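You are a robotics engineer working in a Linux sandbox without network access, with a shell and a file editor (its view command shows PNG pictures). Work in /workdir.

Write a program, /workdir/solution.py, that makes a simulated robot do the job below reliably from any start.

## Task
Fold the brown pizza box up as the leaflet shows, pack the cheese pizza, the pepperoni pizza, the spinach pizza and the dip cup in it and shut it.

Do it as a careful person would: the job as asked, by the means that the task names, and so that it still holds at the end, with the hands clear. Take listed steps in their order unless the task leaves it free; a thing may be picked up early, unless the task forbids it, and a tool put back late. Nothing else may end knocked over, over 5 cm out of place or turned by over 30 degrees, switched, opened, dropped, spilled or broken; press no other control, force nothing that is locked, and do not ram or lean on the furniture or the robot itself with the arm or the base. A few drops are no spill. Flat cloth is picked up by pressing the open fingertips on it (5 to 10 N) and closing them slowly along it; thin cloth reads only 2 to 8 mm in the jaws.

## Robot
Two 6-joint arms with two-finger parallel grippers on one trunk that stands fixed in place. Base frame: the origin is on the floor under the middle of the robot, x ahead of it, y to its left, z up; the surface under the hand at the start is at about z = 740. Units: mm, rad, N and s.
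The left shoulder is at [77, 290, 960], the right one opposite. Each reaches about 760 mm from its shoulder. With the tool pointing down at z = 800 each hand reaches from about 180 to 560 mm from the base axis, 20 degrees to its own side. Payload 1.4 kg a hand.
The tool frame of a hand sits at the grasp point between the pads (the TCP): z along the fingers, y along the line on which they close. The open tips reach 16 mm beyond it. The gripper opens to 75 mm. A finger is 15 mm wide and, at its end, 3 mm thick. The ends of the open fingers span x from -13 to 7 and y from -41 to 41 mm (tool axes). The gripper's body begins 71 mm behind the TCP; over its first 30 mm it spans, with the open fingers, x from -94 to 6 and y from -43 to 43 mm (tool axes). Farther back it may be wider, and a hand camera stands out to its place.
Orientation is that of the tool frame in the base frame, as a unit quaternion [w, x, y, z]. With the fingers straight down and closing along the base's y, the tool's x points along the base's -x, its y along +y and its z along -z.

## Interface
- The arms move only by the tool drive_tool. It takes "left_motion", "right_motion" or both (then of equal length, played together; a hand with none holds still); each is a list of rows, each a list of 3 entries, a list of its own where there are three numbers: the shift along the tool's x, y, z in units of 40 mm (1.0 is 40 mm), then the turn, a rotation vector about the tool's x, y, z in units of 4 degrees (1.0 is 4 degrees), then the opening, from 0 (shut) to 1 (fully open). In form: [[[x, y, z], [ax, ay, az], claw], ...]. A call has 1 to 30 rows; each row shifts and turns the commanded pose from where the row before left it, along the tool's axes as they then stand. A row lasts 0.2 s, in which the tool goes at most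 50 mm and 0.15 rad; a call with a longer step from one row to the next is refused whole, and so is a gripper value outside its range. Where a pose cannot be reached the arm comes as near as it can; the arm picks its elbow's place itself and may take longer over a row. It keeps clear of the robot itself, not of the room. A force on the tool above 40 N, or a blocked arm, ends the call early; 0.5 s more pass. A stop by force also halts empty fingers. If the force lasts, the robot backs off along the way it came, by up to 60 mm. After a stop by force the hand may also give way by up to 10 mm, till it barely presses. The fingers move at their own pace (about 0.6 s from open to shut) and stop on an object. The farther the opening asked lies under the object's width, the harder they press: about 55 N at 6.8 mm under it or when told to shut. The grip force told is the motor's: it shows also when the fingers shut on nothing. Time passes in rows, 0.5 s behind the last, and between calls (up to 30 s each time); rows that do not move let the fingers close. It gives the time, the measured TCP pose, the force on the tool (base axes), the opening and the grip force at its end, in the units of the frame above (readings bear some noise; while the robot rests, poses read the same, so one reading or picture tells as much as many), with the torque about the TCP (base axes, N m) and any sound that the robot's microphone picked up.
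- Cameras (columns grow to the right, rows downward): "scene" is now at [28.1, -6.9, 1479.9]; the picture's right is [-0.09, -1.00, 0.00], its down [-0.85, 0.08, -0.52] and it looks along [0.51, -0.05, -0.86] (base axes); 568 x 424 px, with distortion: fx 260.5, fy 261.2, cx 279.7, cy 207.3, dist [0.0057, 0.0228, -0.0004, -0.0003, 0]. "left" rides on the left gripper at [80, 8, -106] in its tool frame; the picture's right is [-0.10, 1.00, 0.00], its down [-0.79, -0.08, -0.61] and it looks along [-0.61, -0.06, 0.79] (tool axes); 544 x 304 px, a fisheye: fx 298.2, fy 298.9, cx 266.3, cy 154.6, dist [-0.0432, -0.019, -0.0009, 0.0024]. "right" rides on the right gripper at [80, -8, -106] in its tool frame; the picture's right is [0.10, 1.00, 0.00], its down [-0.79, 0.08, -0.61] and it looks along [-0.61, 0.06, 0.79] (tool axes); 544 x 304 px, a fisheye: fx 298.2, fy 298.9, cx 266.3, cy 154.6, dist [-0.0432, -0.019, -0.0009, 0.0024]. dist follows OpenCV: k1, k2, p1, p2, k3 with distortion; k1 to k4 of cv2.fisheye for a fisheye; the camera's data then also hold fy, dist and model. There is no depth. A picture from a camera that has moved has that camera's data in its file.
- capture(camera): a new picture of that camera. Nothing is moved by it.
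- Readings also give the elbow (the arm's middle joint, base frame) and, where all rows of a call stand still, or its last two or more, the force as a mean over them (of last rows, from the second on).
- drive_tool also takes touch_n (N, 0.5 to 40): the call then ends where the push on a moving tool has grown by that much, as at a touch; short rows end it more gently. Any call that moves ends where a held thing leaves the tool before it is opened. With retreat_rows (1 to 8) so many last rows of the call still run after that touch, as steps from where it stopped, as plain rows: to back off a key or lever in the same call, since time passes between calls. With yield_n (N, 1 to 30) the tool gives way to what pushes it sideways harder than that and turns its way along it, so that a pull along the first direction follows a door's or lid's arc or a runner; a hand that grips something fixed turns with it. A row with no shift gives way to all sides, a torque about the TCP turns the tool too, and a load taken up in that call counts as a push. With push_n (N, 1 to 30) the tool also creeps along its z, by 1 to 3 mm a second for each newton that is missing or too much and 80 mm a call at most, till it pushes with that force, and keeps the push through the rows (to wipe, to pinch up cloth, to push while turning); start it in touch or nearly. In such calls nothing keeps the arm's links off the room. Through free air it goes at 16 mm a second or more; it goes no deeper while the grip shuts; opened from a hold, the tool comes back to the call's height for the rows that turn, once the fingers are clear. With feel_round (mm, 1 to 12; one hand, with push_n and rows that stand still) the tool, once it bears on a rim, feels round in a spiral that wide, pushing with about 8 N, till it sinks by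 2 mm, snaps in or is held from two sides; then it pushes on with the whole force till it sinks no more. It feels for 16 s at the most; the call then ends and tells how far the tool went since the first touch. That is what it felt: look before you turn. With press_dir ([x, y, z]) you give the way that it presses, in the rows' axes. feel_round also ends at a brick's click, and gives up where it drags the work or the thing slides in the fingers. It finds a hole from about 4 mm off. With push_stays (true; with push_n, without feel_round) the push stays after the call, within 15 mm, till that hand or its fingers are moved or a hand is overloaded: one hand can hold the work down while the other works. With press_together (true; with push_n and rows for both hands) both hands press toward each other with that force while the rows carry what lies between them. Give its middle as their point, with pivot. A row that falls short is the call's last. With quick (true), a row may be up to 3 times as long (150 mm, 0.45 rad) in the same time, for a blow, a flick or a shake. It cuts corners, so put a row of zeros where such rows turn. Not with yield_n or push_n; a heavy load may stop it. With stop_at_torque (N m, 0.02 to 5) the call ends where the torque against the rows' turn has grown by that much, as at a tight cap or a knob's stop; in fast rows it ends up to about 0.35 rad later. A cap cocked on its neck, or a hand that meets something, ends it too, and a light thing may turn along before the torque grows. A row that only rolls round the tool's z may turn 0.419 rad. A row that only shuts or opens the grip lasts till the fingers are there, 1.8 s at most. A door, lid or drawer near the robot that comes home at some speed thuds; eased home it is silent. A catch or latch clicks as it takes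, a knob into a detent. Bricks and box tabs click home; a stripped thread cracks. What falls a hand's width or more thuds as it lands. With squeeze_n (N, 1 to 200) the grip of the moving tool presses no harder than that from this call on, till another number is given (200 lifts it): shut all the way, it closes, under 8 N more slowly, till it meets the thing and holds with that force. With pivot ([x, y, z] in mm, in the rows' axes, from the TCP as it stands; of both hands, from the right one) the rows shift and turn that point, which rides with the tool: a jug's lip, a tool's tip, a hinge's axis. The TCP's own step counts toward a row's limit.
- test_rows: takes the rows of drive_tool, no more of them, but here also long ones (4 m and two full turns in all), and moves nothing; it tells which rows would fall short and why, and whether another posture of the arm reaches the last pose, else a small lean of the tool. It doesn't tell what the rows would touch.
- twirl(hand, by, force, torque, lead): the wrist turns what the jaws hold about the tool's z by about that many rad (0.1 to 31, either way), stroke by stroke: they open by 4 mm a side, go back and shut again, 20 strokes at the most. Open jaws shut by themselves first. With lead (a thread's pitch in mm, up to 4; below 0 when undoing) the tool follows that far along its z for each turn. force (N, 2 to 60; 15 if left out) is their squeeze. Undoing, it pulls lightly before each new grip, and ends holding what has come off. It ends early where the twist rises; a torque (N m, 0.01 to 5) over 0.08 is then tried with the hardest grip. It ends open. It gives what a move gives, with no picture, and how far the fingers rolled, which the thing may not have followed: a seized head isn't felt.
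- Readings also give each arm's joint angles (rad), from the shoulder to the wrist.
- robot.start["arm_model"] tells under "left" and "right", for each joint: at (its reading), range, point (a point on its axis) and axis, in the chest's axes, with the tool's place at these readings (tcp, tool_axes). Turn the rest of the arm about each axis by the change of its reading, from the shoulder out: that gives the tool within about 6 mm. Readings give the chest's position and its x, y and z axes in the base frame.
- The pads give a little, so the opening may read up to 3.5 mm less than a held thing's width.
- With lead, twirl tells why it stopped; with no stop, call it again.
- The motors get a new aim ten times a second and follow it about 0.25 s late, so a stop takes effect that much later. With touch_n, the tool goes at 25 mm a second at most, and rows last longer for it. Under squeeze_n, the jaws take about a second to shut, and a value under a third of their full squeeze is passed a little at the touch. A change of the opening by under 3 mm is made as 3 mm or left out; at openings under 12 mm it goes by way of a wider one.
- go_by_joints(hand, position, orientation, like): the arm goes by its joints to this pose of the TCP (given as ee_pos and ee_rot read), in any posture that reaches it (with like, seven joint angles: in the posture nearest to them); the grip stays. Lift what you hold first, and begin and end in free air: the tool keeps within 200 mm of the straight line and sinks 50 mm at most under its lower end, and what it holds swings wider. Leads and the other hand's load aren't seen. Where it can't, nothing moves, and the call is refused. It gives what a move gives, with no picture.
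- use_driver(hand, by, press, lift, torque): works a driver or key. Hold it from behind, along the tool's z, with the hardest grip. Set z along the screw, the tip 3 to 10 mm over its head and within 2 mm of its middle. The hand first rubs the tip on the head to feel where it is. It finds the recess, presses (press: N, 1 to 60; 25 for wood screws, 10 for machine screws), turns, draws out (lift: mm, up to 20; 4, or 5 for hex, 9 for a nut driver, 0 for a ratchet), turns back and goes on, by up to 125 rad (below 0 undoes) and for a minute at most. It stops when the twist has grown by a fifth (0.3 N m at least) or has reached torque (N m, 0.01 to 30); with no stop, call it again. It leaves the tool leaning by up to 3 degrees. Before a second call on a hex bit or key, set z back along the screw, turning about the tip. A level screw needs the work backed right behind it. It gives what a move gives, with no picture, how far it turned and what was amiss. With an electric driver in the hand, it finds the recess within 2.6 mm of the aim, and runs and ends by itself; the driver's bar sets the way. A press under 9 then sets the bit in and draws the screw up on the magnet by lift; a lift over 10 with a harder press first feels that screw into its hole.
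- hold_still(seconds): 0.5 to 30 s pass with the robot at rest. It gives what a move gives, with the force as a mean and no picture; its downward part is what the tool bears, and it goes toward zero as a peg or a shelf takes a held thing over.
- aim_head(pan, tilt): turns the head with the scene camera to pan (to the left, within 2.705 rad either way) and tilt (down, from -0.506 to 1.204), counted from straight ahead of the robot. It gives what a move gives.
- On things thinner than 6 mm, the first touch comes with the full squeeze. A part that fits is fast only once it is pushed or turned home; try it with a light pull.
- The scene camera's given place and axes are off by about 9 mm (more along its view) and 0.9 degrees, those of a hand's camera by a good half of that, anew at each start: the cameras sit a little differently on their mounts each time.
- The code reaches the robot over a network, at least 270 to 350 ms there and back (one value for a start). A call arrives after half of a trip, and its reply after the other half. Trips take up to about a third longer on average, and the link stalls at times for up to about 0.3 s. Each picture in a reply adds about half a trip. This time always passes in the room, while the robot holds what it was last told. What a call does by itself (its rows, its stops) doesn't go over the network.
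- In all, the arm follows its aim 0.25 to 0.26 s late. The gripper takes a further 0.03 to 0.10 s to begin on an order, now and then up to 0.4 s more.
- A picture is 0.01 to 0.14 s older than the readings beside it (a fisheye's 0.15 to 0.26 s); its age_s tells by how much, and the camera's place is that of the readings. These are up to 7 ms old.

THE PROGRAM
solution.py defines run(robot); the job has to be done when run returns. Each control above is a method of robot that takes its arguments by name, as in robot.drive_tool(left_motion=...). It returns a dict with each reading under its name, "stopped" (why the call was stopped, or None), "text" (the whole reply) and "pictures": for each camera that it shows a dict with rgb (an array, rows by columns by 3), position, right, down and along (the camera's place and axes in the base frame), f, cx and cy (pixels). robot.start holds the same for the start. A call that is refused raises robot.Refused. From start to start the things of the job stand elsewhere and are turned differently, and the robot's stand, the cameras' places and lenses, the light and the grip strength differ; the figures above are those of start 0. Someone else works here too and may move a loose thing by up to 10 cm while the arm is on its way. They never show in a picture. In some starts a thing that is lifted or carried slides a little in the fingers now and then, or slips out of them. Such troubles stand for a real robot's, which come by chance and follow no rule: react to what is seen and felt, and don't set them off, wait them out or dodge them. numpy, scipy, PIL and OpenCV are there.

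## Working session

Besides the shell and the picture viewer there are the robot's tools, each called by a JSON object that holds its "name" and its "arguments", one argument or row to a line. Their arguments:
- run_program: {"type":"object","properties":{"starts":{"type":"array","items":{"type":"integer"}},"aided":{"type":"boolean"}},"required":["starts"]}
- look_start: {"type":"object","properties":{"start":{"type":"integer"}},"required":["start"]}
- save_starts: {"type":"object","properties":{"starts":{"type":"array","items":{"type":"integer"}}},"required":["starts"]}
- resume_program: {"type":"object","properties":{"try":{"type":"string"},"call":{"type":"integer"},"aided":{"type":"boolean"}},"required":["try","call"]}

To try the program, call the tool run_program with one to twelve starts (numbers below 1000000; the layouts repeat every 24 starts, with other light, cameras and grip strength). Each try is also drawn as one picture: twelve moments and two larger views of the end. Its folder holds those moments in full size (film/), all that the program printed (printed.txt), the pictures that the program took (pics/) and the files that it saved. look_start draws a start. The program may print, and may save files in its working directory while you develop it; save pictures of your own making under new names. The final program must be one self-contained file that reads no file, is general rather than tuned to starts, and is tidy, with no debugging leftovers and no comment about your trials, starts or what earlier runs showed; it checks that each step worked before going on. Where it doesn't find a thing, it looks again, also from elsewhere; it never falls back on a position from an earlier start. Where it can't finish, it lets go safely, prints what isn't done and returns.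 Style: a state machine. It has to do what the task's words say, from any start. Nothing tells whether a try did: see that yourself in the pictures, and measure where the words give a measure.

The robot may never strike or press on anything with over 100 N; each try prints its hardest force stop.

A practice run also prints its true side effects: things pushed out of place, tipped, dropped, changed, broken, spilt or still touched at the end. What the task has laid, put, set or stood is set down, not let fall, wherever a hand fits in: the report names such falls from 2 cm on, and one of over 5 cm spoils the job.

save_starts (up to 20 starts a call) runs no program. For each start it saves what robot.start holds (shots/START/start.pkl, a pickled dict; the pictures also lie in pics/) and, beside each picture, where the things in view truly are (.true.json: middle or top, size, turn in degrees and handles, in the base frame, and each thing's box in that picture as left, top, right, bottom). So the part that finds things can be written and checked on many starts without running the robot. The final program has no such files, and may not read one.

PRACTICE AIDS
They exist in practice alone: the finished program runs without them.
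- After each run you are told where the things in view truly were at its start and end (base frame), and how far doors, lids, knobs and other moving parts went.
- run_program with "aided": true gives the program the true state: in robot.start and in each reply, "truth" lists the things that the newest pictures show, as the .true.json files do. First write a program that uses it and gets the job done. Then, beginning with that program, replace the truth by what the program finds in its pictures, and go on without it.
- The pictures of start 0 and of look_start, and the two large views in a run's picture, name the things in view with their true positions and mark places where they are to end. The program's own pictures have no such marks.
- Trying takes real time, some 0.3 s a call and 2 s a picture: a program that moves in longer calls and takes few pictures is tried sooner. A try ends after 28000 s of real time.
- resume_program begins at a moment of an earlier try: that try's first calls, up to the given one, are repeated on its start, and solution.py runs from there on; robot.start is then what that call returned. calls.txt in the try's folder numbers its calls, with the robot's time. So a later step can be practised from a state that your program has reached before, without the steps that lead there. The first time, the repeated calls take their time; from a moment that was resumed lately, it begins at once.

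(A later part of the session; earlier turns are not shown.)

```bash
cd /workdir; cat src/f_hands.py
```

```text
# ---------------------------------------------------------------- what the hands do

def leanings(tilts, ways=8, rolls=8):
    """Tool axes that lean from plumb by each of these tilts, all ways round and in all rolls, and the tilt of each."""
    circle = lambda n: rot(Z, np.arange(n) * 360 / n)[:, :, 0]
    pairs = [(rot(axis, tilt) @ plumb(way), tilt) for tilt in tilts for axis in circle(ways if tilt else 1) for way in circle(rolls)]
    return tuple(np.array(part) for part in zip(*pairs))


class Crease:
    """The crease of a panel, across from a point of its free edge."""
    SPRING = .026    # N mm for each degree that it is bent from its rest and each mm of its length

    def __init__(self, box, name, spot):
        _, at, out, _ = PANELS[name]
        flat = box.folded({name: 0})
        self.name, self.width = name, (spot - at) @ out
        self.foot = flat.place(name, spot - out * self.width)
        self.out, self.up = flat.ways(name)
        self.length = np.ptp(PANELS[name][3] @ np.cross(out, Z)[:2])
        self.rest = box.angles[name]

    def along(self, angle):
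        return self.out * np.cos(np.radians(angle)) + self.up * np.sin(np.radians(angle))

    def normal(self, angle):
        return self.along(angle + 90)

    def at(self, angle, radius, behind=0.):
        return self.foot + self.along(angle) * radius - self.normal(angle) * behind

    def moment(self, angle):
        """What it takes to bend it so far: it springs, and beyond a limit it also takes a set."""
        return self.SPRING * self.length * np.clip(angle - self.rest, 0, .4 * angle + 7)

    def scoop(self, sign, lean, end, hangs):
        """Strokes by which the outer finger of the open hand takes a panel up and bends it over. A panel that lies on the table is
        first pried up by friction on its edge, so that the finger can get under it."""
        def aim(angle, under, push, shift=0 * Z, bears=1):
            grip = np.interp(angle, (55, 100), (1, .45))
            tip = V(4, 37.5 * grip * sign, 16)
            point = self.at(angle, self.width) - np.interp(angle, (35, 90), (under, 12)) * Z
            point = point if angle < 90 else self.at(angle, self.width - np.interp(angle, (90, 120), (12, 16)), 1.5)
            level = np.interp(angle, (35, 60, 120, 145, 170), (push, *bend * V(1, 1, .55, .1)))
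            level *= np.clip((angle - self.rest + 10) / 50, 0, 1) if self.rest > 30 else 1
            force = Z * np.interp(angle, (0, 10, 45, 100, 130, 170), (3, 8, 7, 0, -.9 * bend, -1.6 * bend)) - self.out * level
            force = force * bears if point[2] > TABLE + .5 or hangs else V(*force[:2] * bears, -7)
            return Aim(point + shift, rot(self.out, lean) @ plumb(self.out, sign * Y, tip), grip, tip, force, springy=angle > 65)

        strokes, start, bend = [], self.rest * (self.rest > 15), 1.8 * self.length / self.width
        if not start and not hangs:
            strokes = [[aim(0, 1.5, 0, 8 * self.out, 0)], [aim(0, 1.5, 6), aim(0, 1.5, 20)],
                       [aim(angle, 1.5, 20) for angle in range(5, 31, 5)] + [aim(25, 1.5, 10), aim(20, 1.5, 4), aim(18, 1.5, 0, 10 * self.out, 0)]]
            start = 9
        under = 8 if hangs else min(1.5 + self.width * np.sin(np.radians(start)), 12)
        marks = [start] + [mark for mark in (40, 76, 96, 114, 132, 150) if start + 15 < mark < end - 8] + [end]
        arcs = [[aim(angle, under, 10) for angle in np.linspace(a, b, int((b - a) / 6) + 2)[1:]] for a, b in zip(marks, marks[1:])]
        back = np.linspace(end, .6 * end - 18, 6)
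        return [*strokes, [aim(start, under, 0, (8 + start / 10) * self.out, 0)], [aim(start, under, 10)], *arcs,
                [aim(angle, 12, 0, bears=max(1 - k / 3, 0)) for k, angle in enumerate(back)] + [aim(back[-1], 12, 0, 5 * self.out + 25 * Z, 0)]]

    def roll(self, sign, lean, end, rest):
        """Strokes by which a hand takes an upright ear loosely between its fingers, from above, and rolls it round its crease."""
        down = np.cross(self.out, self.up) * -np.sign(np.cross(self.out, self.up)[2])

        def aim(angle, grip=.2, pushes=1):
            R = lean @ frame(down, sign * self.along(angle))
            play = max(6 - 10 * abs(R[:, 2] @ self.normal(angle)) / (R[:, 2] @ down), 0)
            return Aim(self.at(angle, 38, -play * pushes) + 9.5 * down, R, grip, V(2, 0, 6))

        way = [aim(angle) for angle in np.linspace(self.rest, end, 20)[1:]]
        way[-1] = way[-1].but(force=self.normal(end) * self.moment(end) / 38)
        return [[aim(self.rest, .5, 0)], [aim(self.rest, .2, 0)], way,
                [aim(angle, .2, 0) for angle in np.linspace(end, rest, 8)] + [aim(rest, .35, 0), aim(rest, .35, 0).shifted(-35 * down)]]


class Front(Crease):
    """The front wall, the wall top and the inner wall, which roll up together. The curl is the sum of the upper two creases."""
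    SPRING, INNER = .04, 44.2

    def __init__(self, box, x):
        super().__init__(box, 'front wall', V(x, -144.5, 0))
        self.curl = box.angles['wall top'] + box.angles['inner wall']

    def touch(self, wall, curl, radius, behind=0.):
        """A point of the inner wall, and the force there that holds all three creases so."""
        top = 3.5 * self.along(wall + np.clip(curl - 10, curl / 2, 96))
        knee = self.at(wall, self.width) + top
        point = knee + top + radius * self.along(wall + curl) - behind * self.normal(wall + curl)
        levers = np.cross(np.cross(self.out, self.up), [point - self.foot, point - knee])
        moments = self.moment(wall), np.interp(curl - self.curl, (0, 24, 100), (0, 170, 250))
        return point, levers.T @ np.linalg.solve(levers @ levers.T + 30 * np.eye(2), moments)

    def scoop(self, sign, lean):
        """Strokes by which the outer finger of the open hand pries the edge up, gets under it and bends all three creases."""
        def aim(wall, curl, under, push, shift=0 * Z, bears=1):
            grip = np.interp(wall + curl, (70, 130), (1, .45))
            tip = V(4, 37.5 * grip * sign, 16)
            point, force = self.touch(wall, curl, self.INNER) if wall + curl < 90 else self.touch(wall, curl, self.INNER - 12, 1.5)
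            force = force - np.interp(wall, (20, 50), (push, 0)) * unit(point - self.foot) + np.interp(wall, (30, 55), (5, 0)) * Z
            point = point - np.interp(wall + curl, (40, 89, 90), (under, max(under, 12 * (under > 2)), 0)) * Z
            force = force * bears if point[2] > TABLE + .5 else V(*force[:2] * bears, -7)
            return Aim(point + shift, rot(self.out, lean) @ plumb(self.out, sign * Y, tip), grip, tip, force)

        strokes, wall, curl = [], self.rest, self.curl
        if wall + curl / 2 < 14:
            beside, grasp = aim(0, 0, 1.5, 0, 8 * self.out, 0), [aim(0, 0, 1.5, 11)]
            pry = lambda *pairs: [aim(0, 0, 1.5, 7)] + [aim(a, .9 * a, 1.5, push) for a, push in pairs]
            strokes = [[beside], grasp, pry((2, 5), (4, 5), (7, 5), (4, 4), (2, 2)) + [aim(1, 1, 1.5, 0, 3 * self.out, 0), beside], grasp,
                       pry(*((a, 5) for a in (2, 4, 7, 10, 14, 18, 22, 26, 30)), (22, 3), (15, 1)) + [aim(12, 8, 1.5, 0, 6 * self.out, 0)]]
            wall, curl = 8, 2
        way = [(a, np.interp(a, (wall, 45, 90), (curl, max(curl, 36), 66))) for a in np.arange(90, wall + 2, -5)[::-1]] + [(90, c) for c in range(72, 103, 6)]
        arc = [aim(a, c, 12, 2) for a, c in way]
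        back = [aim(a, c, 12, 0, bears=max(1 - k / 4, 0)) for k, (a, c) in enumerate(np.linspace(way[-1], (45, 42), 7))]
        return [*strokes, [aim(wall, curl, 12, 0, 9 * self.out, 0)], [aim(wall, curl, 12, 3)], arc[:5], arc[5:-6], arc[-6:], back + [back[-1].shifted(8 * self.out + 25 * Z)]]

    def tuck(self, sign, lean):
        """Strokes by which one finger curls the inner wall over and down, while the other comes to bear on the front wall's top.
        The jaws shut aslant, which lifts the inner wall, so that its tabs slide over the floor and do not jam."""
        corner = self.at(90, self.width + .5, 1.5)

        def aim(wall, curl, behind=1.5):
            point, force = self.touch(wall, curl, 33, behind)
            R = rot(np.cross(Z, self.out), -np.interp(curl, (80, 130), (0, 17))) @ rot(self.out, lean) @ plumb(np.cross(self.out, Z) * sign)
            grip = (54 if curl <= 90 else (point - corner) @ R[:, 1] * sign + np.interp(curl, (115, 145), (14, 0))) / 75
            tip = V(4, (37.5 * grip + np.interp(wall + curl, (150, 180), (3, 0))) * sign, 16)
            force = force if curl < 100 else -np.interp(curl, (120, 145), (1, 4)) * self.out - np.interp(curl, (125, 145), (8, 13)) * Z
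            return Aim(point, R, grip, tip, force)

        way = [(a, np.interp(a, (self.rest, 90), (self.curl, max(self.curl, 78)))) for a in np.linspace(self.rest, 90, 9)]
        last = aim(90, 155).by_tip(TIPS).but(force=-4 * self.out - 6 * Z, squeeze=45)
        shut = last.shifted(7 * sign * -last.R[:, 1], grip=0., force=-5 * self.out - 12 * Z)
        seated = shut.shifted(4 * self.out + Z, R=rot(np.cross(self.out, Z), 10) @ shut.R, force=-3 * self.out - 18 * Z)
        away = seated.but(grip=.5, force=0 * Z)
        return [[aim(*way[0], 14).but(force=0 * Z)], [aim(*pair) for pair in way], [aim(90, c) for c in range(int(way[-1][1]) + 6, 121, 6)],
                [aim(90, c) for c in range(125, 156, 5)], [last, last.towards(shut, .5)] + [shut] * 8, [seated] * 4,
                [seated.but(squeeze=13)] * 6, [seated.but(squeeze=8)] * 6, [away] * 3 + [away.shifted(-38 * away.R[:, 2])]]


class Lid(Crease):
    """The back wall and the lid, which rise together, and the flap at their end. The slope is the sum of the first two creases."""
    LENGTH, FLAP = 183.3, 39.3

    def __init__(self, box):
        super().__init__(box, 'back wall', V(0, 144.4, 0))
        self.slope, self.flap = self.rest + box.angles['lid'], box.angles['flap']
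        self.hinge = np.cross(self.out, Z)

    def touch(self, wall, slope, radius, behind=0.):
        return self.at(wall, self.width) + radius * self.along(slope) - behind * self.normal(slope)

    def push(self, sign, lean, wall, slope, radius, tilt, grip=0., off=0.):
        """The aim of a hand whose leading finger pushes on the lid's outside."""
        R = rot(self.out, lean) @ rot(self.hinge, -tilt) @ plumb(self.out, sign * Y)
        force = self.normal(slope) * np.interp(slope, (self.slope, 115, 180), (0, 170, 230)) / radius
        return Aim(self.touch(wall, slope, radius, 2 + off), R, grip, V(2, -sign * (37.5 * grip + 2), 16), force)

    def lift(self, sign, lean):
        """Strokes by which a hand lifts the lid by its flap, so that it stays off the table, then gets under it
        and brings the back wall upright."""
        def pinch(slope, grip=0., off=0.):
            along = self.along(slope + self.flap)
            R = rot(self.normal(slope + self.flap), lean) @ frame(-along, sign * self.hinge)
            return Aim(self.touch(.4 * slope, slope, self.LENGTH) + (self.FLAP - 17 + off) * along, R, grip, squeeze=14)

        def aim(slope):
            radius, tilt = np.interp(slope, (55, 100), (163, 55)), np.interp(slope, (30, 70), (38, 62))
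            under = (self.LENGTH - radius) * np.tan(np.radians(max(102 - tilt - slope, 0)))
            return self.push(self.roll_of(pinch(0)), 0, np.interp(slope, (0, 70, 115), (0, 42, 90)), slope, radius, tilt, off=min(under, 25))

        start, first = max(self.slope, 0), aim(11).but(force=0 * Z)
        strokes = [[pinch(start, .6, 30), pinch(start, .6)], [pinch(start)] * 4, [pinch(slope) for slope in np.linspace(start, 58, 12)[1:]],
                   [pinch(slope) for slope in (46, 34, 22)] + [pinch(20, .5)] * 2 + [pinch(20, .5, 35)]]
        back = [aim(slope).but(force=0 * Z) for slope in (105, 90, 75)]
        return [*strokes * (self.slope < 14), [first.shifted(60 * self.out + 130 * Z), first.shifted(60 * self.out), first],
                *([aim(slope) for slope in np.linspace(a, b, 7)[1:]] for a, b in ((11, 40), (40, 80), (80, 118))),
                back + [back[-1].shifted(110 * self.out + 50 * Z)]]

    def roll_of(self, aim):
        return np.sign(aim.R[:, 1] @ self.out)

    def lower(self, sign, lean, slope):
        """The aim of an open hand whose one finger pushes the lid over, near its crease, so that the back wall is upright
        before the wings get to the ears. The other finger comes to stand behind the back wall."""
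        tilt = np.interp(slope, (75, 120, 140, 156, 172), (62, 50, 42, 34, 21))
        return self.push(sign, lean, np.interp(slope, (self.slope, 115), (self.rest, 90)), slope, 55, tilt, .88)

    def slope_at(self, point):
        """The lid's slope under a fingertip that pushes on it."""
        lever = point - self.at(90, self.width)
        return np.degrees(np.arctan2(lever @ Z, lever @ self.out) % (2 * np.pi) + 1 / norm(lever))

    def guide(self, before, height, push=0., tilt=-1.):
        """The aim of open fingers whose sides make a steep ramp for the flap's edge, so far before the lid's crease and so high."""
        point = self.foot - before * self.out + (height - CARD / 2) * Z
        return Aim(point, frame(rot(self.hinge, tilt) @ -Z, self.out), .9, V(6, 0, 15), push * self.out)


class Hands(Rig):
    """Looks, presses and folds."""
    AXES, TILTS = leanings((0, 15, 30, 42, 54))

    def stances(self, hand, points, costs, obstacles, avoid=None, limit=50., grip=0.):
        """The cost and the aim of the best way for the fingertips to stand on one of the points, clear of the obstacles
        and of the other arm's balls to avoid. Open fingers both stand."""
        level = abs(self.AXES[:, 2, 1]) * grip < .01
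        R, tilts = self.AXES[level], self.TILTS[level]
        q = hand.joints(points[:, None], R, TIPS).reshape(-1, 6)
        cost = (costs[:, None] + (tilts / 30) ** 2).ravel() + np.maximum(22 - slack(q), 0) / 8
        order = np.argsort(cost)[:(slack(q) > 6).sum()]
        best = limit, None
        for part in np.array_split(order, len(order) // 200 + 1):
            if not len(part) or cost[part[0]] > best[0]:
                break
            gaps = self.clearance(hand, q[part], grip, obstacles) + 2
            if avoid is not None:
                gaps = np.minimum(gaps, gap(hand.balls(q[part], grip, GUARD), avoid) - 14)
            total = cost[part] + np.where(gaps > 2, np.maximum(20 - gaps, 0) / 8, np.inf)
            point, axes = divmod(part[total.argmin()], len(R))
            best = min(best, (total.min(), Aim(points[point], R[axes], grip)), key=lambda pair: pair[0])
        return best

    def land(self, hand, aim, depth=15.):
        """Comes down on the surface that lies about at the aim. Tells whether it is there."""
        self.move(hand, aim.shifted(5 * Z), speed=10)
        free = hand.force[2]
        for down in np.arange(1, depth, 1.7):
            self.move(hand, aim.shifted(-down * Z), speed=3)
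            if hand.force[2] > np.clip(free + 3, 4.5, 6):
                self.felt(hand, aim.point[2] - .5)
                return True
        return False

    def press(self, hand, aim, force):
        """Presses the shut fingertips on the card."""
        self.travel(hand, aim.shifted(16 * Z))
        if not self.land(hand, aim):
            raise Trouble('nothing is felt under the fingertips')
        self.move(hand, hand.aim.but(point=V(*hand.aim.point[:2], hand.now().point[2]), force=-Z * force), still=2)
        for _ in range(3):
            short = force - (hand.force[2] - hand.load()[2]) / 2
            if short > 2.5:
                self.move(hand, hand.aim.shifted(-Z * min(short / 2, 4)), speed=1.5, still=2)

    def expect_box(self):
        """Makes sure that nobody has moved the box since it was last looked at."""
        if self.whereabouts(self.view(), [self.box], 130):
            raise Trouble('the box is not where it was')

    def whereabouts(self, view, guesses, span):
        """The box's rough place if a view shows it away from where it is thought to be, else None."""
        box = Plan(view).search([guess.moved(*guess.centre[:2], guess.yaw + turn) for guess in guesses for turn in range(-48, 49, 3)], span)
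        if self.box: say('whereabouts', (box.centre - self.box.centre)[:2], box.yaw - self.box.yaw)
        return box if not self.box or norm(box.centre - self.box.centre) > 12 or abs(box.yaw - self.box.yaw) > 5 else None

    def let_up(self, *hands):
        """Ends a press without dragging the card."""
        self.follow({hand: [hand.aim.shifted(4 * Z, force=0 * Z), hand.aim.shifted(30 * Z, force=0 * Z)] for hand in hands}, speed=9)

    def bearing(self, stance, aims):
        """The aims of a working hand and of the other, which presses the card down and bears against it.
        The level part of each force is turned toward that other hand, so that the box does not swing round."""
        pairs = []
        for aim in aims:
            level, toward = aim.force * [1, 1, 0], unit((stance.point - aim.point) * [1, 1, 0])
            if not stance.grip and level @ toward > .8 * norm(level) > 0:
                level = toward * (level @ level) / (level @ toward)
            pairs.append((aim.but(force=level + aim.force[2] * Z), stance.but(force=stance.force[2] * Z - .6 * level)))
        return zip(*pairs)

    def work(self, hand, aims, **options):
        holder = self.other(hand)
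        self.follow(dict(zip((hand, holder), self.bearing(holder.aim, aims))), **options)

    def viewpoints(self, hand, targets, distances):
        """Aims from which the hand's camera sees one of the targets just ahead of the open fingers, and their joints."""
        R = self.AXES[self.TILTS < 45][:, None, None]
        offset = hand.mount[0] - TIPS + V(-.44, 0, .9) * V(*distances)[:, None]
        points = np.array(targets)[:, None] - apply(R, offset)
        R = np.broadcast_to(R, (*points.shape, 3)).reshape(-1, 3, 3)
        points = points.reshape(-1, 3)
        q, other = hand.joints(points, R, TIPS), self.other(hand)
        good = np.flatnonzero((slack(q) > 8) & (points[:, 2] > TABLE + 75))
        good = good[(self.clearance(hand, q[good], 1, self.obstacles()) > 25)
                    & (gap(hand.balls(q[good], 1, GUARD), other.balls(other.sent, other.aim.grip, GUARD)) > 25)]
        return [Aim(points[i], R[i], 1.) for i in good], q[good]

    def look_from(self, hand, aim):
        self.travel(hand, aim)
        self.move(hand, aim, still=2)
        return self.view(hand)

    def vantage(self, names, old=False):
        """The hand and the aim from which the edges best show how these creases stand. An edge shows well by its flutes
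        or against the table."""
        box, options = self.box, []
        moving = box.carried(names[:1])
        motions = np.array([box.folded({name: box.angles[name] + 1}).rim[0] - box.rim[0] for name in names])
        for hand in self.hands:
            for aim in self.viewpoints(hand, [box.rim[0][box.CUT & moving].mean(0)], (250,) if old else (200, 250))[0]:
                view = hand.lens_at(aim)
                index, point, across, backed = view.outline(box, box.CUT)
                ground = view.on_level(point, TABLE)
                clear = ~backed & (ground[:, 0] > self.table_edge + 10) & (self.before_leaflet(ground) > 0)
                weight = np.where(clear | ((box.rim[2][index] * unit(view.p - point)).sum(1) > .4), 1, .3)
                if old: weight = np.where(backed, .7, 1)
                shifts = ((view.project(point + motions[:, index]) - view.project(point)) * across).sum(-1) * weight * moving[index]
                told = np.linalg.slogdet(shifts @ shifts.T + np.eye(len(names)))[1] / len(names) + (not old) * np.log((clear & ~moving[index]).sum() + 10)
                options.append((told - abs(hand.command(aim) - hand.q).max() / 5, hand, aim))
        for _, hand, aim in sorted(options, key=lambda option: -option[0])[:20]:
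            if self.route(hand, aim)[2] > 5:
                return hand, aim
        raise Trouble('no hand can get a view of the box')

    def calibrate(self, hand, looks=6):
        """Looks at the flat blank from the postures that show much of it and tell most about the arm's errors."""
        first, views = 12 * self.hands.index(hand), []
        aims, q = self.viewpoints(hand, [self.box.at(x, y) for x in (-50, 50) for y in (-110, 0, 120, 250)], (230, 290))
        shown = np.array([hand.lens_at(aim).shows(self.box.rim[0][self.box.CUT][::6], 20).mean() for aim in aims])
        seen = np.array([hand.dependence(joints) for joints in q]) / np.repeat([1.2, .3], 3)[:, None]
        known, told = np.linalg.inv(self.doubt[first:first + 12, first:first + 12]), seen.transpose(0, 2, 1) @ seen
        for _ in range(looks):
            choice = (np.linalg.slogdet(known + told)[1] - .25 * abs(q - hand.q).max(1) - 6 * np.maximum(.55 - shown, 0)).argmax()
            known, shown[choice] = known + told[choice], 0
            views.append(self.look_from(hand, aims[choice]))
        shifts = [shift for view in views if (shift := hand.camera_shift(view)) is not None]
        hand.shift = np.median(shifts, 0) if shifts else hand.shift
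        for view in views:
            hand.place_camera(view)
            looks -= self.fit(view, least=.75)
        if looks > 2:
            raise Trouble(f'the {hand.name} camera does not find the blank')

    def drag(self, goal, spots):
        """Slides the box to the goal with both hands pressed on it, each on one of its flat spots. They creep on the card,
        so they go farther than it does."""
        box, stance, avoid = self.box, {}, None
        way = [box.moved(*(box.centre + (goal.centre - box.centre) * share * 1.3)[:2], box.yaw + (goal.yaw - box.yaw) * share * 1.5)
               for share in np.linspace(0, 1, 7)]
        for hand, flat in zip(self.hands[::-box.lid_side], spots):
            ends = np.array([[end.at(x, y, CARD) for x, y in flat] for end in (box, way[-1])])
            reach = norm((ends - hand.arm.base)[..., :2])
            nearest = ends[..., 0].min(0)
            costs = np.maximum(reach - 430, 0).sum(0) / 40 + np.maximum(375 - nearest, 0) / 6 + 99 * (nearest < self.table_edge + 20)
            _, aim = self.stances(hand, ends[0], costs, self.obstacles(), avoid)
            if aim is None:
                raise Trouble('no place to press on the box')
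            spot = (aim.point - box.centre) @ box.axes
            stance[hand] = spot, aim
            avoid = hand.sweep([aim.but(point=step.at(*spot)) for step in way])
        for hand, (_, aim) in stance.items():
            self.press(hand, aim, 10)
        plans = {}
        for hand, (spot, _) in stance.items():
            points = [hand.aim.point + step.at(*spot) - box.at(*spot) for step in way]
            pulls = 4.3 * unit(np.gradient(points, axis=0))
            plans[hand] = [hand.aim.but(point=point, force=pull - 10 * Z) for point, pull in zip(points, pulls)]
        self.box = goal
        self.unsettle(10, 2.5)
        self.follow(plans, speed=8, still=2)
        for _ in range(2):
            lags = {hand: (aims[-1].point - hand.now().point) * [1, 1, 0] for hand, aims in plans.items()}
            self.follow({hand: [hand.aim.shifted(lag + 4 * unit(lag))] for hand, lag in lags.items()}, speed=6, still=2)
        self.follow({hand: [hand.aim.but(point=hand.now().point, force=-10 * Z)] for hand in plans}, speed=8)
        self.let_up(*self.hands)

    def brace(self, worker, aims, spots, boxes, limit, grip):
        """The cost and the aim of the best press for the other hand while the worker goes through its aims.
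        Shut fingertips have to stand in the line of the push."""
        points = np.array([self.box.at(x, y, CARD) for x, y in spots])
        start = max(aims, key=lambda aim: norm(aim.force[:2]))
        off_line = np.degrees(np.arccos(np.clip(unit((points - start.point)[:, :2]) @ unit(start.force[:2]), -1, 1))) * (not grip)
        costs = (off_line / 16) ** 2 + norm(points - start.point) / 150
        costs[(points[:, 0] < self.table_edge + 15 + 35 * grip) | (off_line > 33)] = np.inf
        hands, (centres, radii) = (worker, self.other(worker)), worker.sweep(aims)
        for margin in (0, 8, 16, 30):
            cost, stance = self.stances(hands[1], points, costs, self.obstacles(*boxes), (centres, radii + margin), limit, grip)
            if not stance or min(gap(*(hand.balls(hand.command(aim), aim.grip, GUARD) for hand, aim in zip(hands, pair)))
                                 for pair in zip(*self.bearing(stance.but(force=-25 * Z), aims))) > 13:
                return cost, stance
        return limit, None

    def strain(self, hand, aims):
        """How awkward these aims are for a hand; endless where it cannot go through them."""
        q = np.array([hand.joints(aim.point, aim.R, aim.tip) for aim in aims])
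        if slack(q).min() < 2 or min(slack(hand.command(aim)) for aim in aims) < -3:
            return np.inf
        grips, loose = np.array([aim.grip for aim in aims]), self.obstacles(None)
        room = min(self.clearance(hand, q, grips, loose).min(), gap(hand.ends(q, grips), loose).min() - 3)
        return np.inf if room < -1 else max(20 - slack(q).min(), 0) / 8 + max(6 - room, 0) / 4

    def team(self, options, spots, boxes, grip=0.):
        """Of the options (cost, hand, parts of its aims), the best together with a press of the other hand on one of the spots."""
        best = 20., None
        options = [(cost + self.strain(hand, sum(parts, [])[::2]), hand, parts) for cost, hand, parts in options]
        for cost, hand, parts in sorted(options, key=lambda option: option[0])[:16]:
            if cost + 1 < best[0]:
                aims = sum((part[::-3] for part in parts), [parts[0][0], parts[0][0].shifted(25 * Z)])
                more, stance = self.brace(hand, aims, spots, boxes, best[0] - cost, grip)
                if stance:
                    best = cost + more, (hand, parts, stance)
        if best[1] is None:
            raise NoRoom('the two hands find no room')
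        hand, parts, stance = best[1]
        say('team', round(best[0], 1), hand.name, (parts[0][0].point - self.box.centre) @ self.box.axes, parts[0][0].R[:, 2].round(2).tolist(), 'holder', (stance.point - self.box.centre) @ self.box.axes, stance.R[:, 2].round(2).tolist())
        return best[1]

    def bend(self, hand, strokes, stance, press, dwell):
        """One hand presses the card down; the other makes its strokes on a panel, and dwells before the last, which lets it go."""
        holder, first, offset, stiffness = self.other(hand), strokes[0][0].but(force=0 * Z), 0 * Z, 1.
        self.park(hand)
        self.unsettle(3, 1)
        self.press(holder, stance, press)
        self.expect_box()
        self.travel(hand, first.shifted(22 * Z))
        if strokes[0][0].force[2] < 0 and self.land(hand, first):
            offset = (hand.now(first.tip).point[2] - TABLE) * Z
        for stroke in strokes[:-1]:
            self.work(hand, [aim.shifted(offset, force=aim.force * (stiffness if aim.springy else 1)) for aim in stroke], speed=5, squeeze_n=stroke[-1].squeeze)
            push = hand.aim.force * [1, 1, 0]
            if stroke[-1].springy and norm(push) > 4:
                stiffness = np.clip(stiffness * (hand.load() @ push) / (push @ push), .6, 1.7)
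            peek(hand, 'stroke')
            if (hand.now(hand.aim.tip).point - hand.aim.point) @ unit(push) > 20:
                self.work(hand, [hand.aim.but(force=0 * Z)], speed=10)
                raise Trouble('the finger has slipped off the card')
        for _ in range(2 * hand.aim.springy):
            lag = (hand.aim.point - hand.now(hand.aim.tip).point) @ unit(push)
            if lag > 4:
                self.work(hand, [hand.aim.but(force=hand.aim.force + unit(hand.aim.force) * min(lag / 4, 3))], speed=5, still=2)
        peek(hand, 'over', 0)
        self.wait(dwell)
        self.work(hand, strokes[-1], speed=10, squeeze_n=strokes[-1][-1].squeeze)
        self.assume()
        self.park(hand)
        self.let_up(holder)
```

```bash
cd /workdir; cat src/g_job.py
```

```text
# ---------------------------------------------------------------- the job

FRONT = ('front wall', 'wall top', 'inner wall')
LID = ('back wall', 'lid')
ENDS_OF_BOX = ('far ', 'near ')
LOCKED = 245            # the least sum of the front's creases with the tabs in their slots
SET = .65               # the share of a bend, beyond its first 11 degrees, that stays


@dataclass(frozen=True)
class Fold:
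    """A step of the leaflet."""
    plan: str               # the method that plans it
    creases: tuple
    least: float            # what they add up to when it is done
    rest: float = 0.        # where a single crease should come to rest
    most: float = 0.        # how far it may be bent for that


FOLDS = (*(Fold('plan_side', (end + 'side',), 81, 91, 160) for end in ENDS_OF_BOX),
         *(Fold('plan_ear', (end + 'front ear',), 78, 93, 165) for end in ENDS_OF_BOX),
         Fold('plan_front', FRONT, 80), Fold('plan_tuck', FRONT, LOCKED),
         *(Fold('plan_ear', (end + 'back ear',), 66, 88, 165) for end in ENDS_OF_BOX),
         *(Fold('plan_wing', (end + 'wing',), 88, 95, 172) for end in ENDS_OF_BOX),
         Fold('plan_flap', ('flap',), 46, 54, 125))
LID_UP = Fold('plan_lid', LID, 35)


class Job:
    """The state machine: each state is a method that gives the name of the next. Every step that touches the box is followed
    by 'inspect', which measures what it did, and by 'choose', which repeats it or goes on."""
    MOST_TRIES, MOST_TROUBLES = 3, 14

    def __init__(self, robot):
        self.rig = Packer(robot)
        self.tries, self.troubles, self.calibrated = Counter(), 0, False
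        self.fold, self.farther, self.places = None, Counter(), []
        self.place, self.thing, self.packed, self.undone = None, None, {}, 'the box is not folded'

    def step(self, state):
        try:
            return getattr(self, state)()
        except (Trouble, self.rig.robot.Refused) as trouble:
            print(f'{state}: {trouble}')
            self.troubles += 1
            self.rig.withdraw()
            return 'give_up' if self.troubles > self.MOST_TROUBLES else 'inspect' if self.calibrated else 'survey'

    def give_up(self):
        self.rig.withdraw()
        print('Not finished:', self.undone)

    # Looking

    def overview(self, guesses, span):
        """Clears the view and finds the box, in one of these states, with the scene camera; if need be from other sides."""
        rig = self.rig
        for hand in rig.hands:
            rig.park(hand)
        for pan in (None, .3, -.3):
            if pan is not None:
                rig.note(rig.robot.aim_head(pan=pan, tilt=1.))
            view = rig.view()
            found = rig.whereabouts(view, guesses, span)
            if found:
                rig.box = found
                rig.unsettle(span / 13, 3)
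            placed = [guess.moved(*rig.box.centre[:2], rig.box.yaw) for guess in guesses if guess.lid_side == rig.box.lid_side]
            free = list(rig.outcomes[-1])
            rig.box = fold_to_fit([view], placed, free, (20, 10, 5)) if free else placed[0]
            seen = rig.fit(view, skip=free)
            if pan is not None:
                rig.note(rig.robot.aim_head(pan=0., tilt=1.))
            if seen:
                return view, placed
        raise Trouble('the box is not found')

    def survey(self):
        rig = self.rig
        rig.box = None
        rig.forget()
        rig.note(rig.robot.aim_head(pan=0., tilt=1.))
        for hand in rig.hands:
            rig.park(hand, afresh=True)
        view, _ = self.overview([Box(450, -84 * side, 0, side) for side in (1, -1)], 400)
        plan = Plan(view)
        rig.table_edge, rig.leaflet = plan.table_edge(), plan.leaflet(rig.box)
        return 'calibrate'

    def calibrate(self):
        rig = self.rig
        before = rig.view()
        for hand in rig.hands:
            rig.calibrate(hand)
            rig.park(hand)
        after = rig.view()
        before.p, before.R = after.p, after.R
        for view in (before, after):
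            view.register(rig.box, np.diag(np.repeat([20., 1], 3) ** 2))
        say('moved px', norm(before.project(rig.box.rim[0]) - after.project(rig.box.rim[0])).max())
        if norm(before.project(rig.box.rim[0]) - after.project(rig.box.rim[0])).max() > 1.5:
            raise Trouble('the blank has been moved')
        self.calibrated = True
        return 'inspect'

    def inspect(self):
        """Finds the box and the things, and measures the creases that the last step has worked on."""
        rig = self.rig
        view, guesses = self.overview([rig.box.folded(outcome) for outcome in rig.outcomes], 130)
        self.note_table(view)
        free = list(rig.outcomes[-1])
        if free:
            close = rig.look_from(*rig.vantage(self.fold.creases))
            rig.fit(close, skip=free)
            guesses = [guess.moved(*rig.box.centre[:2], rig.box.yaw) for guess in (rig.box, *guesses)]
            rig.box = fold_to_fit([close, view], guesses, free)
            measured(self, free, view, close, guesses)
            short = self.fold.rest - rig.box.folds(self.fold.creases)
            if 0 < short < .6 * self.fold.rest:
                self.farther[self.fold] += min(short / SET, 15)
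            if rig.box.folds(FRONT) > LOCKED:
                rig.box = rig.box.folded({end + name: 90 for end in ENDS_OF_BOX for name in ('side', 'front ear')})
        rig.outcomes = [{}]
        return 'choose'

    def note_table(self, view):
        """Notes where the things and their boards are, and the best place for the box."""
        rig, plan = self.rig, Plan(view)
        rig.table_edge, rig.leaflet = plan.table_edge(), plan.leaflet(rig.box)
        rig.feet = rig.things_in(view)
        if self.thing in rig.feet:
            self.note_packed(rig.feet[self.thing])
        rig.feet = {**{thing: foot for thing, foot in rig.feet.items() if not rig.box.holds(foot)},
                    **{thing: rig.box.at(*spot) for thing, spot in self.packed.items()}}
        rig.boards = plan.boards(rig.box, rig.table_edge, [foot for foot in rig.feet.values() if not rig.box.holds(foot)])
        self.note_places(plan)

    def note_places(self, plan):
        """Ranks the places to which the box can be slid: square to the robot, within easy reach, clear of the other things.
        The sides are best taken up well on the table or well over its edge."""
        rig, box, room = self.rig, self.rig.box, plan.room(self.rig.box, self.rig.table_edge)
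        creased = box.angles['flap'] > 40
        least = max(rig.table_edge + 102, 395) if creased else 395
        goals = np.array([(*box.centre[:2], box.yaw)] + [(least + x, y, 0) for x in range(-40, 31, 5) for y in range(-204, 205, 6)])
        outline = np.unique(((box.rim[0] - box.centre) @ box.axes * [.1, .1 * box.lid_side, 0]).round(), axis=0) * 10

        def placed(points, poses):
            return points @ rot(Z, poses[:, 2]).transpose(0, 2, 1) + poses[:, None] * [1, 1, 0]

        gaps = [sample(room, plan.cells(placed(outline, goals[0] + (goals - goals[0]) * share))[..., ::-1]).min(1) for share in (.33, .67, 1)]
        x, y, yaw = goals.T
        costs = abs(x - least) + abs(y + 84 * box.lid_side) / 2 + 5 * abs(yaw) + 4 * np.maximum(45 - gaps[-1], 0) + 20 * np.maximum(10 - np.min(gaps, 0), 0)
        if creased:
            costs += 3 * np.maximum(least - x, 0) * (least > 395)
        else:
            far_side = placed(np.array([(91, y * box.lid_side, 0) for y in range(-150, 330, 30)]), goals)
            costs += 4 * np.maximum(130 - rig.before_leaflet(far_side).min(1), 0)
            costs += 6 * np.maximum(23 - abs(x - rig.table_edge - 133), 0) * (box.angles['near side'] < 40)
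        order = 1 + costs[1:].argsort()
        self.places = [box.moved(*goals[i]) for i in order if costs[i] < costs[order[0]] + 250]
        self.place = self.places[0] if costs[0] > costs[order[0]] + (35 if box.angles['far side'] < 40 else 55) else None
        say('place', self.places[0].centre, round(costs[order[0]]), round(costs[0]), rig.table_edge, rig.leaflet.min(), {t.name[:4]: f.round().tolist() for t, f in rig.feet.items()})

    def note_packed(self, foot):
        """Counts the thing in hand as packed if that place, where it has been seen, is in the box."""
        if self.rig.box.holds(foot):
            self.packed[self.thing] = (foot - self.rig.box.centre) @ self.rig.box.axes
            self.thing = None

    def choose(self):
        """Picks the first step that is not done yet."""
        rig, box = self.rig, self.rig.box
        folds = [fold for fold in FOLDS if box.folds(fold.creases) < fold.least]
        loose = [thing for thing in THINGS if thing not in self.packed]
        self.fold = folds[0] if folds else LID_UP
        if folds:
            state, what = 'seat' if box.folds(FRONT) > LOCKED and rig.clicks < 2 and not self.tries['seat', self.fold] else 'make_fold', self.fold
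            self.undone = f'the {what.creases[0]} is not folded, nothing is packed and the box is not shut'
        elif loose:
            state, self.thing, what = 'pack', loose[0], loose[0]
            self.undone = f'not packed: {", ".join(thing.name for thing in loose)}; the box is not shut'
        elif box.folds(LID) < 176.5:
            state = 'make_fold' if box.folds(LID) < LID_UP.least else 'shut' if box.folds(LID) < 168 else 'press_lid'
            what, self.undone = LID_UP, 'the box is not shut'
        else:
            return 'finish'
        if self.place and box.folds(LID) < 10 and self.tries['shift', what] < 3 and not self.tries['make_room', what]:
            state = 'shift'
        self.tries[state, what] += 1
        return state if self.tries[state, what] <= self.MOST_TRIES else 'give_up'

    def finish(self):
        for hand in self.rig.hands:
            self.rig.park(hand)
        print('The box is folded, packed and shut.')

    # Folding

    def make_fold(self):
        try:
            plan = getattr(self, self.fold.plan)()
        except NoRoom:
            return 'make_room'
        self.rig.bend(*plan)
        return 'inspect'

    def make_room(self):
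        """Finds the best place for the box at which the hands can make the fold."""
        rig, box, tried = self.rig, self.rig.box, [self.rig.box]
        self.tries['make_room', self.fold] += 1
        for place in self.places:
            if len(tried) < 20 and min(norm(place.centre - other.centre) for other in tried) > 17:
                tried.append(place)
                rig.box = box.moved(*place.centre[:2], 0)
                try:
                    getattr(self, self.fold.plan)()
                    self.place = rig.box
                    return 'shift'
                except NoRoom:
                    continue
                finally:
                    rig.box, rig.outcomes = box, [{}]
        return 'give_up'

    def shift(self):
        floor = [(0, 2)] if self.packed else [(x, y) for x in range(-70, 71, 20) for y in (-70, -40, -10)]
        self.rig.drag(self.place, [floor, [(x, y) for x in range(-70, 71, 20) for y in (230, 260)]])
        return 'inspect'

    def seat(self):
        """Presses the inner wall right down, so that its tabs click home."""
        rig = self.rig
        aims = [(hand, Aim(rig.box.at(0, -91, 52), plumb(way * rig.box.axes[:, 1]), .8)) for hand in rig.hands for way in (1, -1)]
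        hand, aim = min(aims, key=lambda pair: rig.strain(pair[0], pair[1:]) + norm(pair[1].point - pair[0].arm.base) / 100)
        rig.press(hand, aim, 32)
        rig.let_up(hand)
        return 'inspect'

    # The plan for a fold is the working hand, its strokes, the other hand's stance and press, and the seconds to hold the bend.

    def overbend(self):
        return min(self.fold.rest / SET + 11 + self.farther[self.fold], self.fold.most)

    def plan_panel(self, edges, spots):
        """Takes a panel up at one of these points of its edge and bends it over, while the other hand presses on one of the spots."""
        rig, (name,), angle = self.rig, self.fold.creases, self.overbend()
        creases = [Crease(rig.box, name, V(*edge, 0)) for edge in edges]
        options = [(abs(lean) / 12, hand, crease.scoop(sign, lean, angle, crease.at(0, crease.width + 10)[0] < rig.table_edge))
                   for hand in rig.hands for crease in creases for lean in (0, -14, 14) for sign in (1, -1)]
        return *rig.team(options, spots, [rig.box.folded({name: a}) for a in (45, 90, angle)]), 28, 12

    def plan_side(self):
        name, = self.fold.creases
        sign = PANELS[name][2][0]
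        self.rig.expect([name.replace('side', part) for part in ('side', 'front ear', 'back ear')], (45, 0, 0), (88, -12, -12))
        return self.plan_panel([(140 * sign, y) for y in range(-60, 61, 30)], [(x * sign, y) for x in range(-35, 26, 15) for y in range(-80, 81, 20)])

    def plan_wing(self):
        sign = PANELS[self.fold.creases[0]][2][0]
        self.rig.expect(self.fold.creases, [45], [96])
        return self.plan_panel([(127.7 * sign, y) for y in range(215, 291, 25)], [(x * sign, y) for x in range(-35, 26, 15) for y in range(170, 311, 20)])

    def plan_flap(self):
        self.rig.expect(self.fold.creases, [28], [60])
        return self.plan_panel([(x, 367) for x in (-30, 0, 30)], [(x, y) for x in range(-40, 41, 20) for y in range(195, 271, 15)])

    def plan_ear(self):
        rig, (name,), angle = self.rig, self.fold.creases, self.overbend()
        toward = PANELS[name][2][1]
        crease = Crease(rig.box, name, V(138 * np.sign(PANELS[name][3][0, 0]), 127 * toward, 0))
        options = [((tilt / 18) ** 2, hand, crease.roll(sign, rot(np.cross(crease.foot - hand.arm.base, Z), tilt), angle, self.fold.rest))
                   for hand in rig.hands for tilt in (0, 10, 20, 30) for sign in (1, -1)]
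        spots = [(x, y) for x in range(-40, 41, 20) for y in ((0, 20, 40, 60, 80) if toward < 0 else (-50, -30, 200, 230, 260, 290))]
        rig.expect([name], [45], [88])
        return *rig.team(options, spots, [rig.box.folded({name: a}) for a in (90, angle)], grip=.8), 16, 12

    def team_for_front(self, strokes, rows):
        rig = self.rig
        options = [(abs(lean) / 12 + abs(x) / 25, hand, strokes(Front(rig.box, x), sign, lean))
                   for hand in rig.hands for x in (0, -15, 15) for lean in (0, -14, 14) for sign in (1, -1)]
        boxes = [rig.box.folded(dict(zip(FRONT, (90, a, a)))) for a in (30, 50)]
        return rig.team(options, [(x, y) for x in range(-40, 41, 20) for y in rows], boxes, grip=.8)

    def plan_front(self):
        self.rig.expect(FRONT, (22, 15, 0), (52, 47, 2))
        return *self.team_for_front(Front.scoop, range(-10, 61, 14)), 18, 10

    def plan_tuck(self):
        self.rig.clicks = 0
        self.rig.expect(FRONT, (55, 55, 35), (88, 75, 60), (90, 83, 96))
        return *self.team_for_front(Front.tuck, (60, 80, 120, 160)), 20, 1

    def plan_lid(self):
        rig = self.rig
        options = [(abs(lean) / 12, hand, Lid(rig.box).lift(sign, lean)) for hand in rig.hands for lean in (0, -14, 14) for sign in (1, -1)]
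        boxes = [rig.box.folded(dict(zip(LID, angles))) for angles in ((45, 30), (90, 28))]
        rig.expect(LID, (14, 8), (42, 11))
        return *rig.team(options, [(x, y) for x in (-8, 0, 8) for y in (-12, -4, 4)], boxes), 15, 5

    # Packing and shutting

    def pack(self):
        rig = self.rig
        in_sight = self.thing in rig.feet and self.tries['pack', self.thing] % 3
        foot = rig.feet[self.thing] if in_sight else rig.seek(self.thing)
        self.note_packed(foot)
        if self.thing:
            rig.transfer(self.thing, foot)
        return 'inspect'

    def expect_lid(self):
        rest = min(self.rig.box.angles['flap'], 70)
        self.rig.expect((*LID, 'flap'), (90, 90, 88), (88, 76, rest), (48, 38, rest))

    def shut(self):
        self.expect_lid()
        self.rig.shut()
        return 'inspect'

    def press_lid(self):
        """Pushes a lid that stands a little ajar right down."""
        rig = self.rig
        self.expect_lid()
        hand, top = rig.hands[::rig.box.lid_side][1], Lid(rig.box).guide(166, 50.5)
        rig.travel(hand, top.shifted(60 * Z))
        rig.press_down(hand, top)
        rig.let_up(hand)
        return 'inspect'


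def run(robot):
    job, state = Job(robot), 'survey'
    while state:
        state = job.step(state)
```

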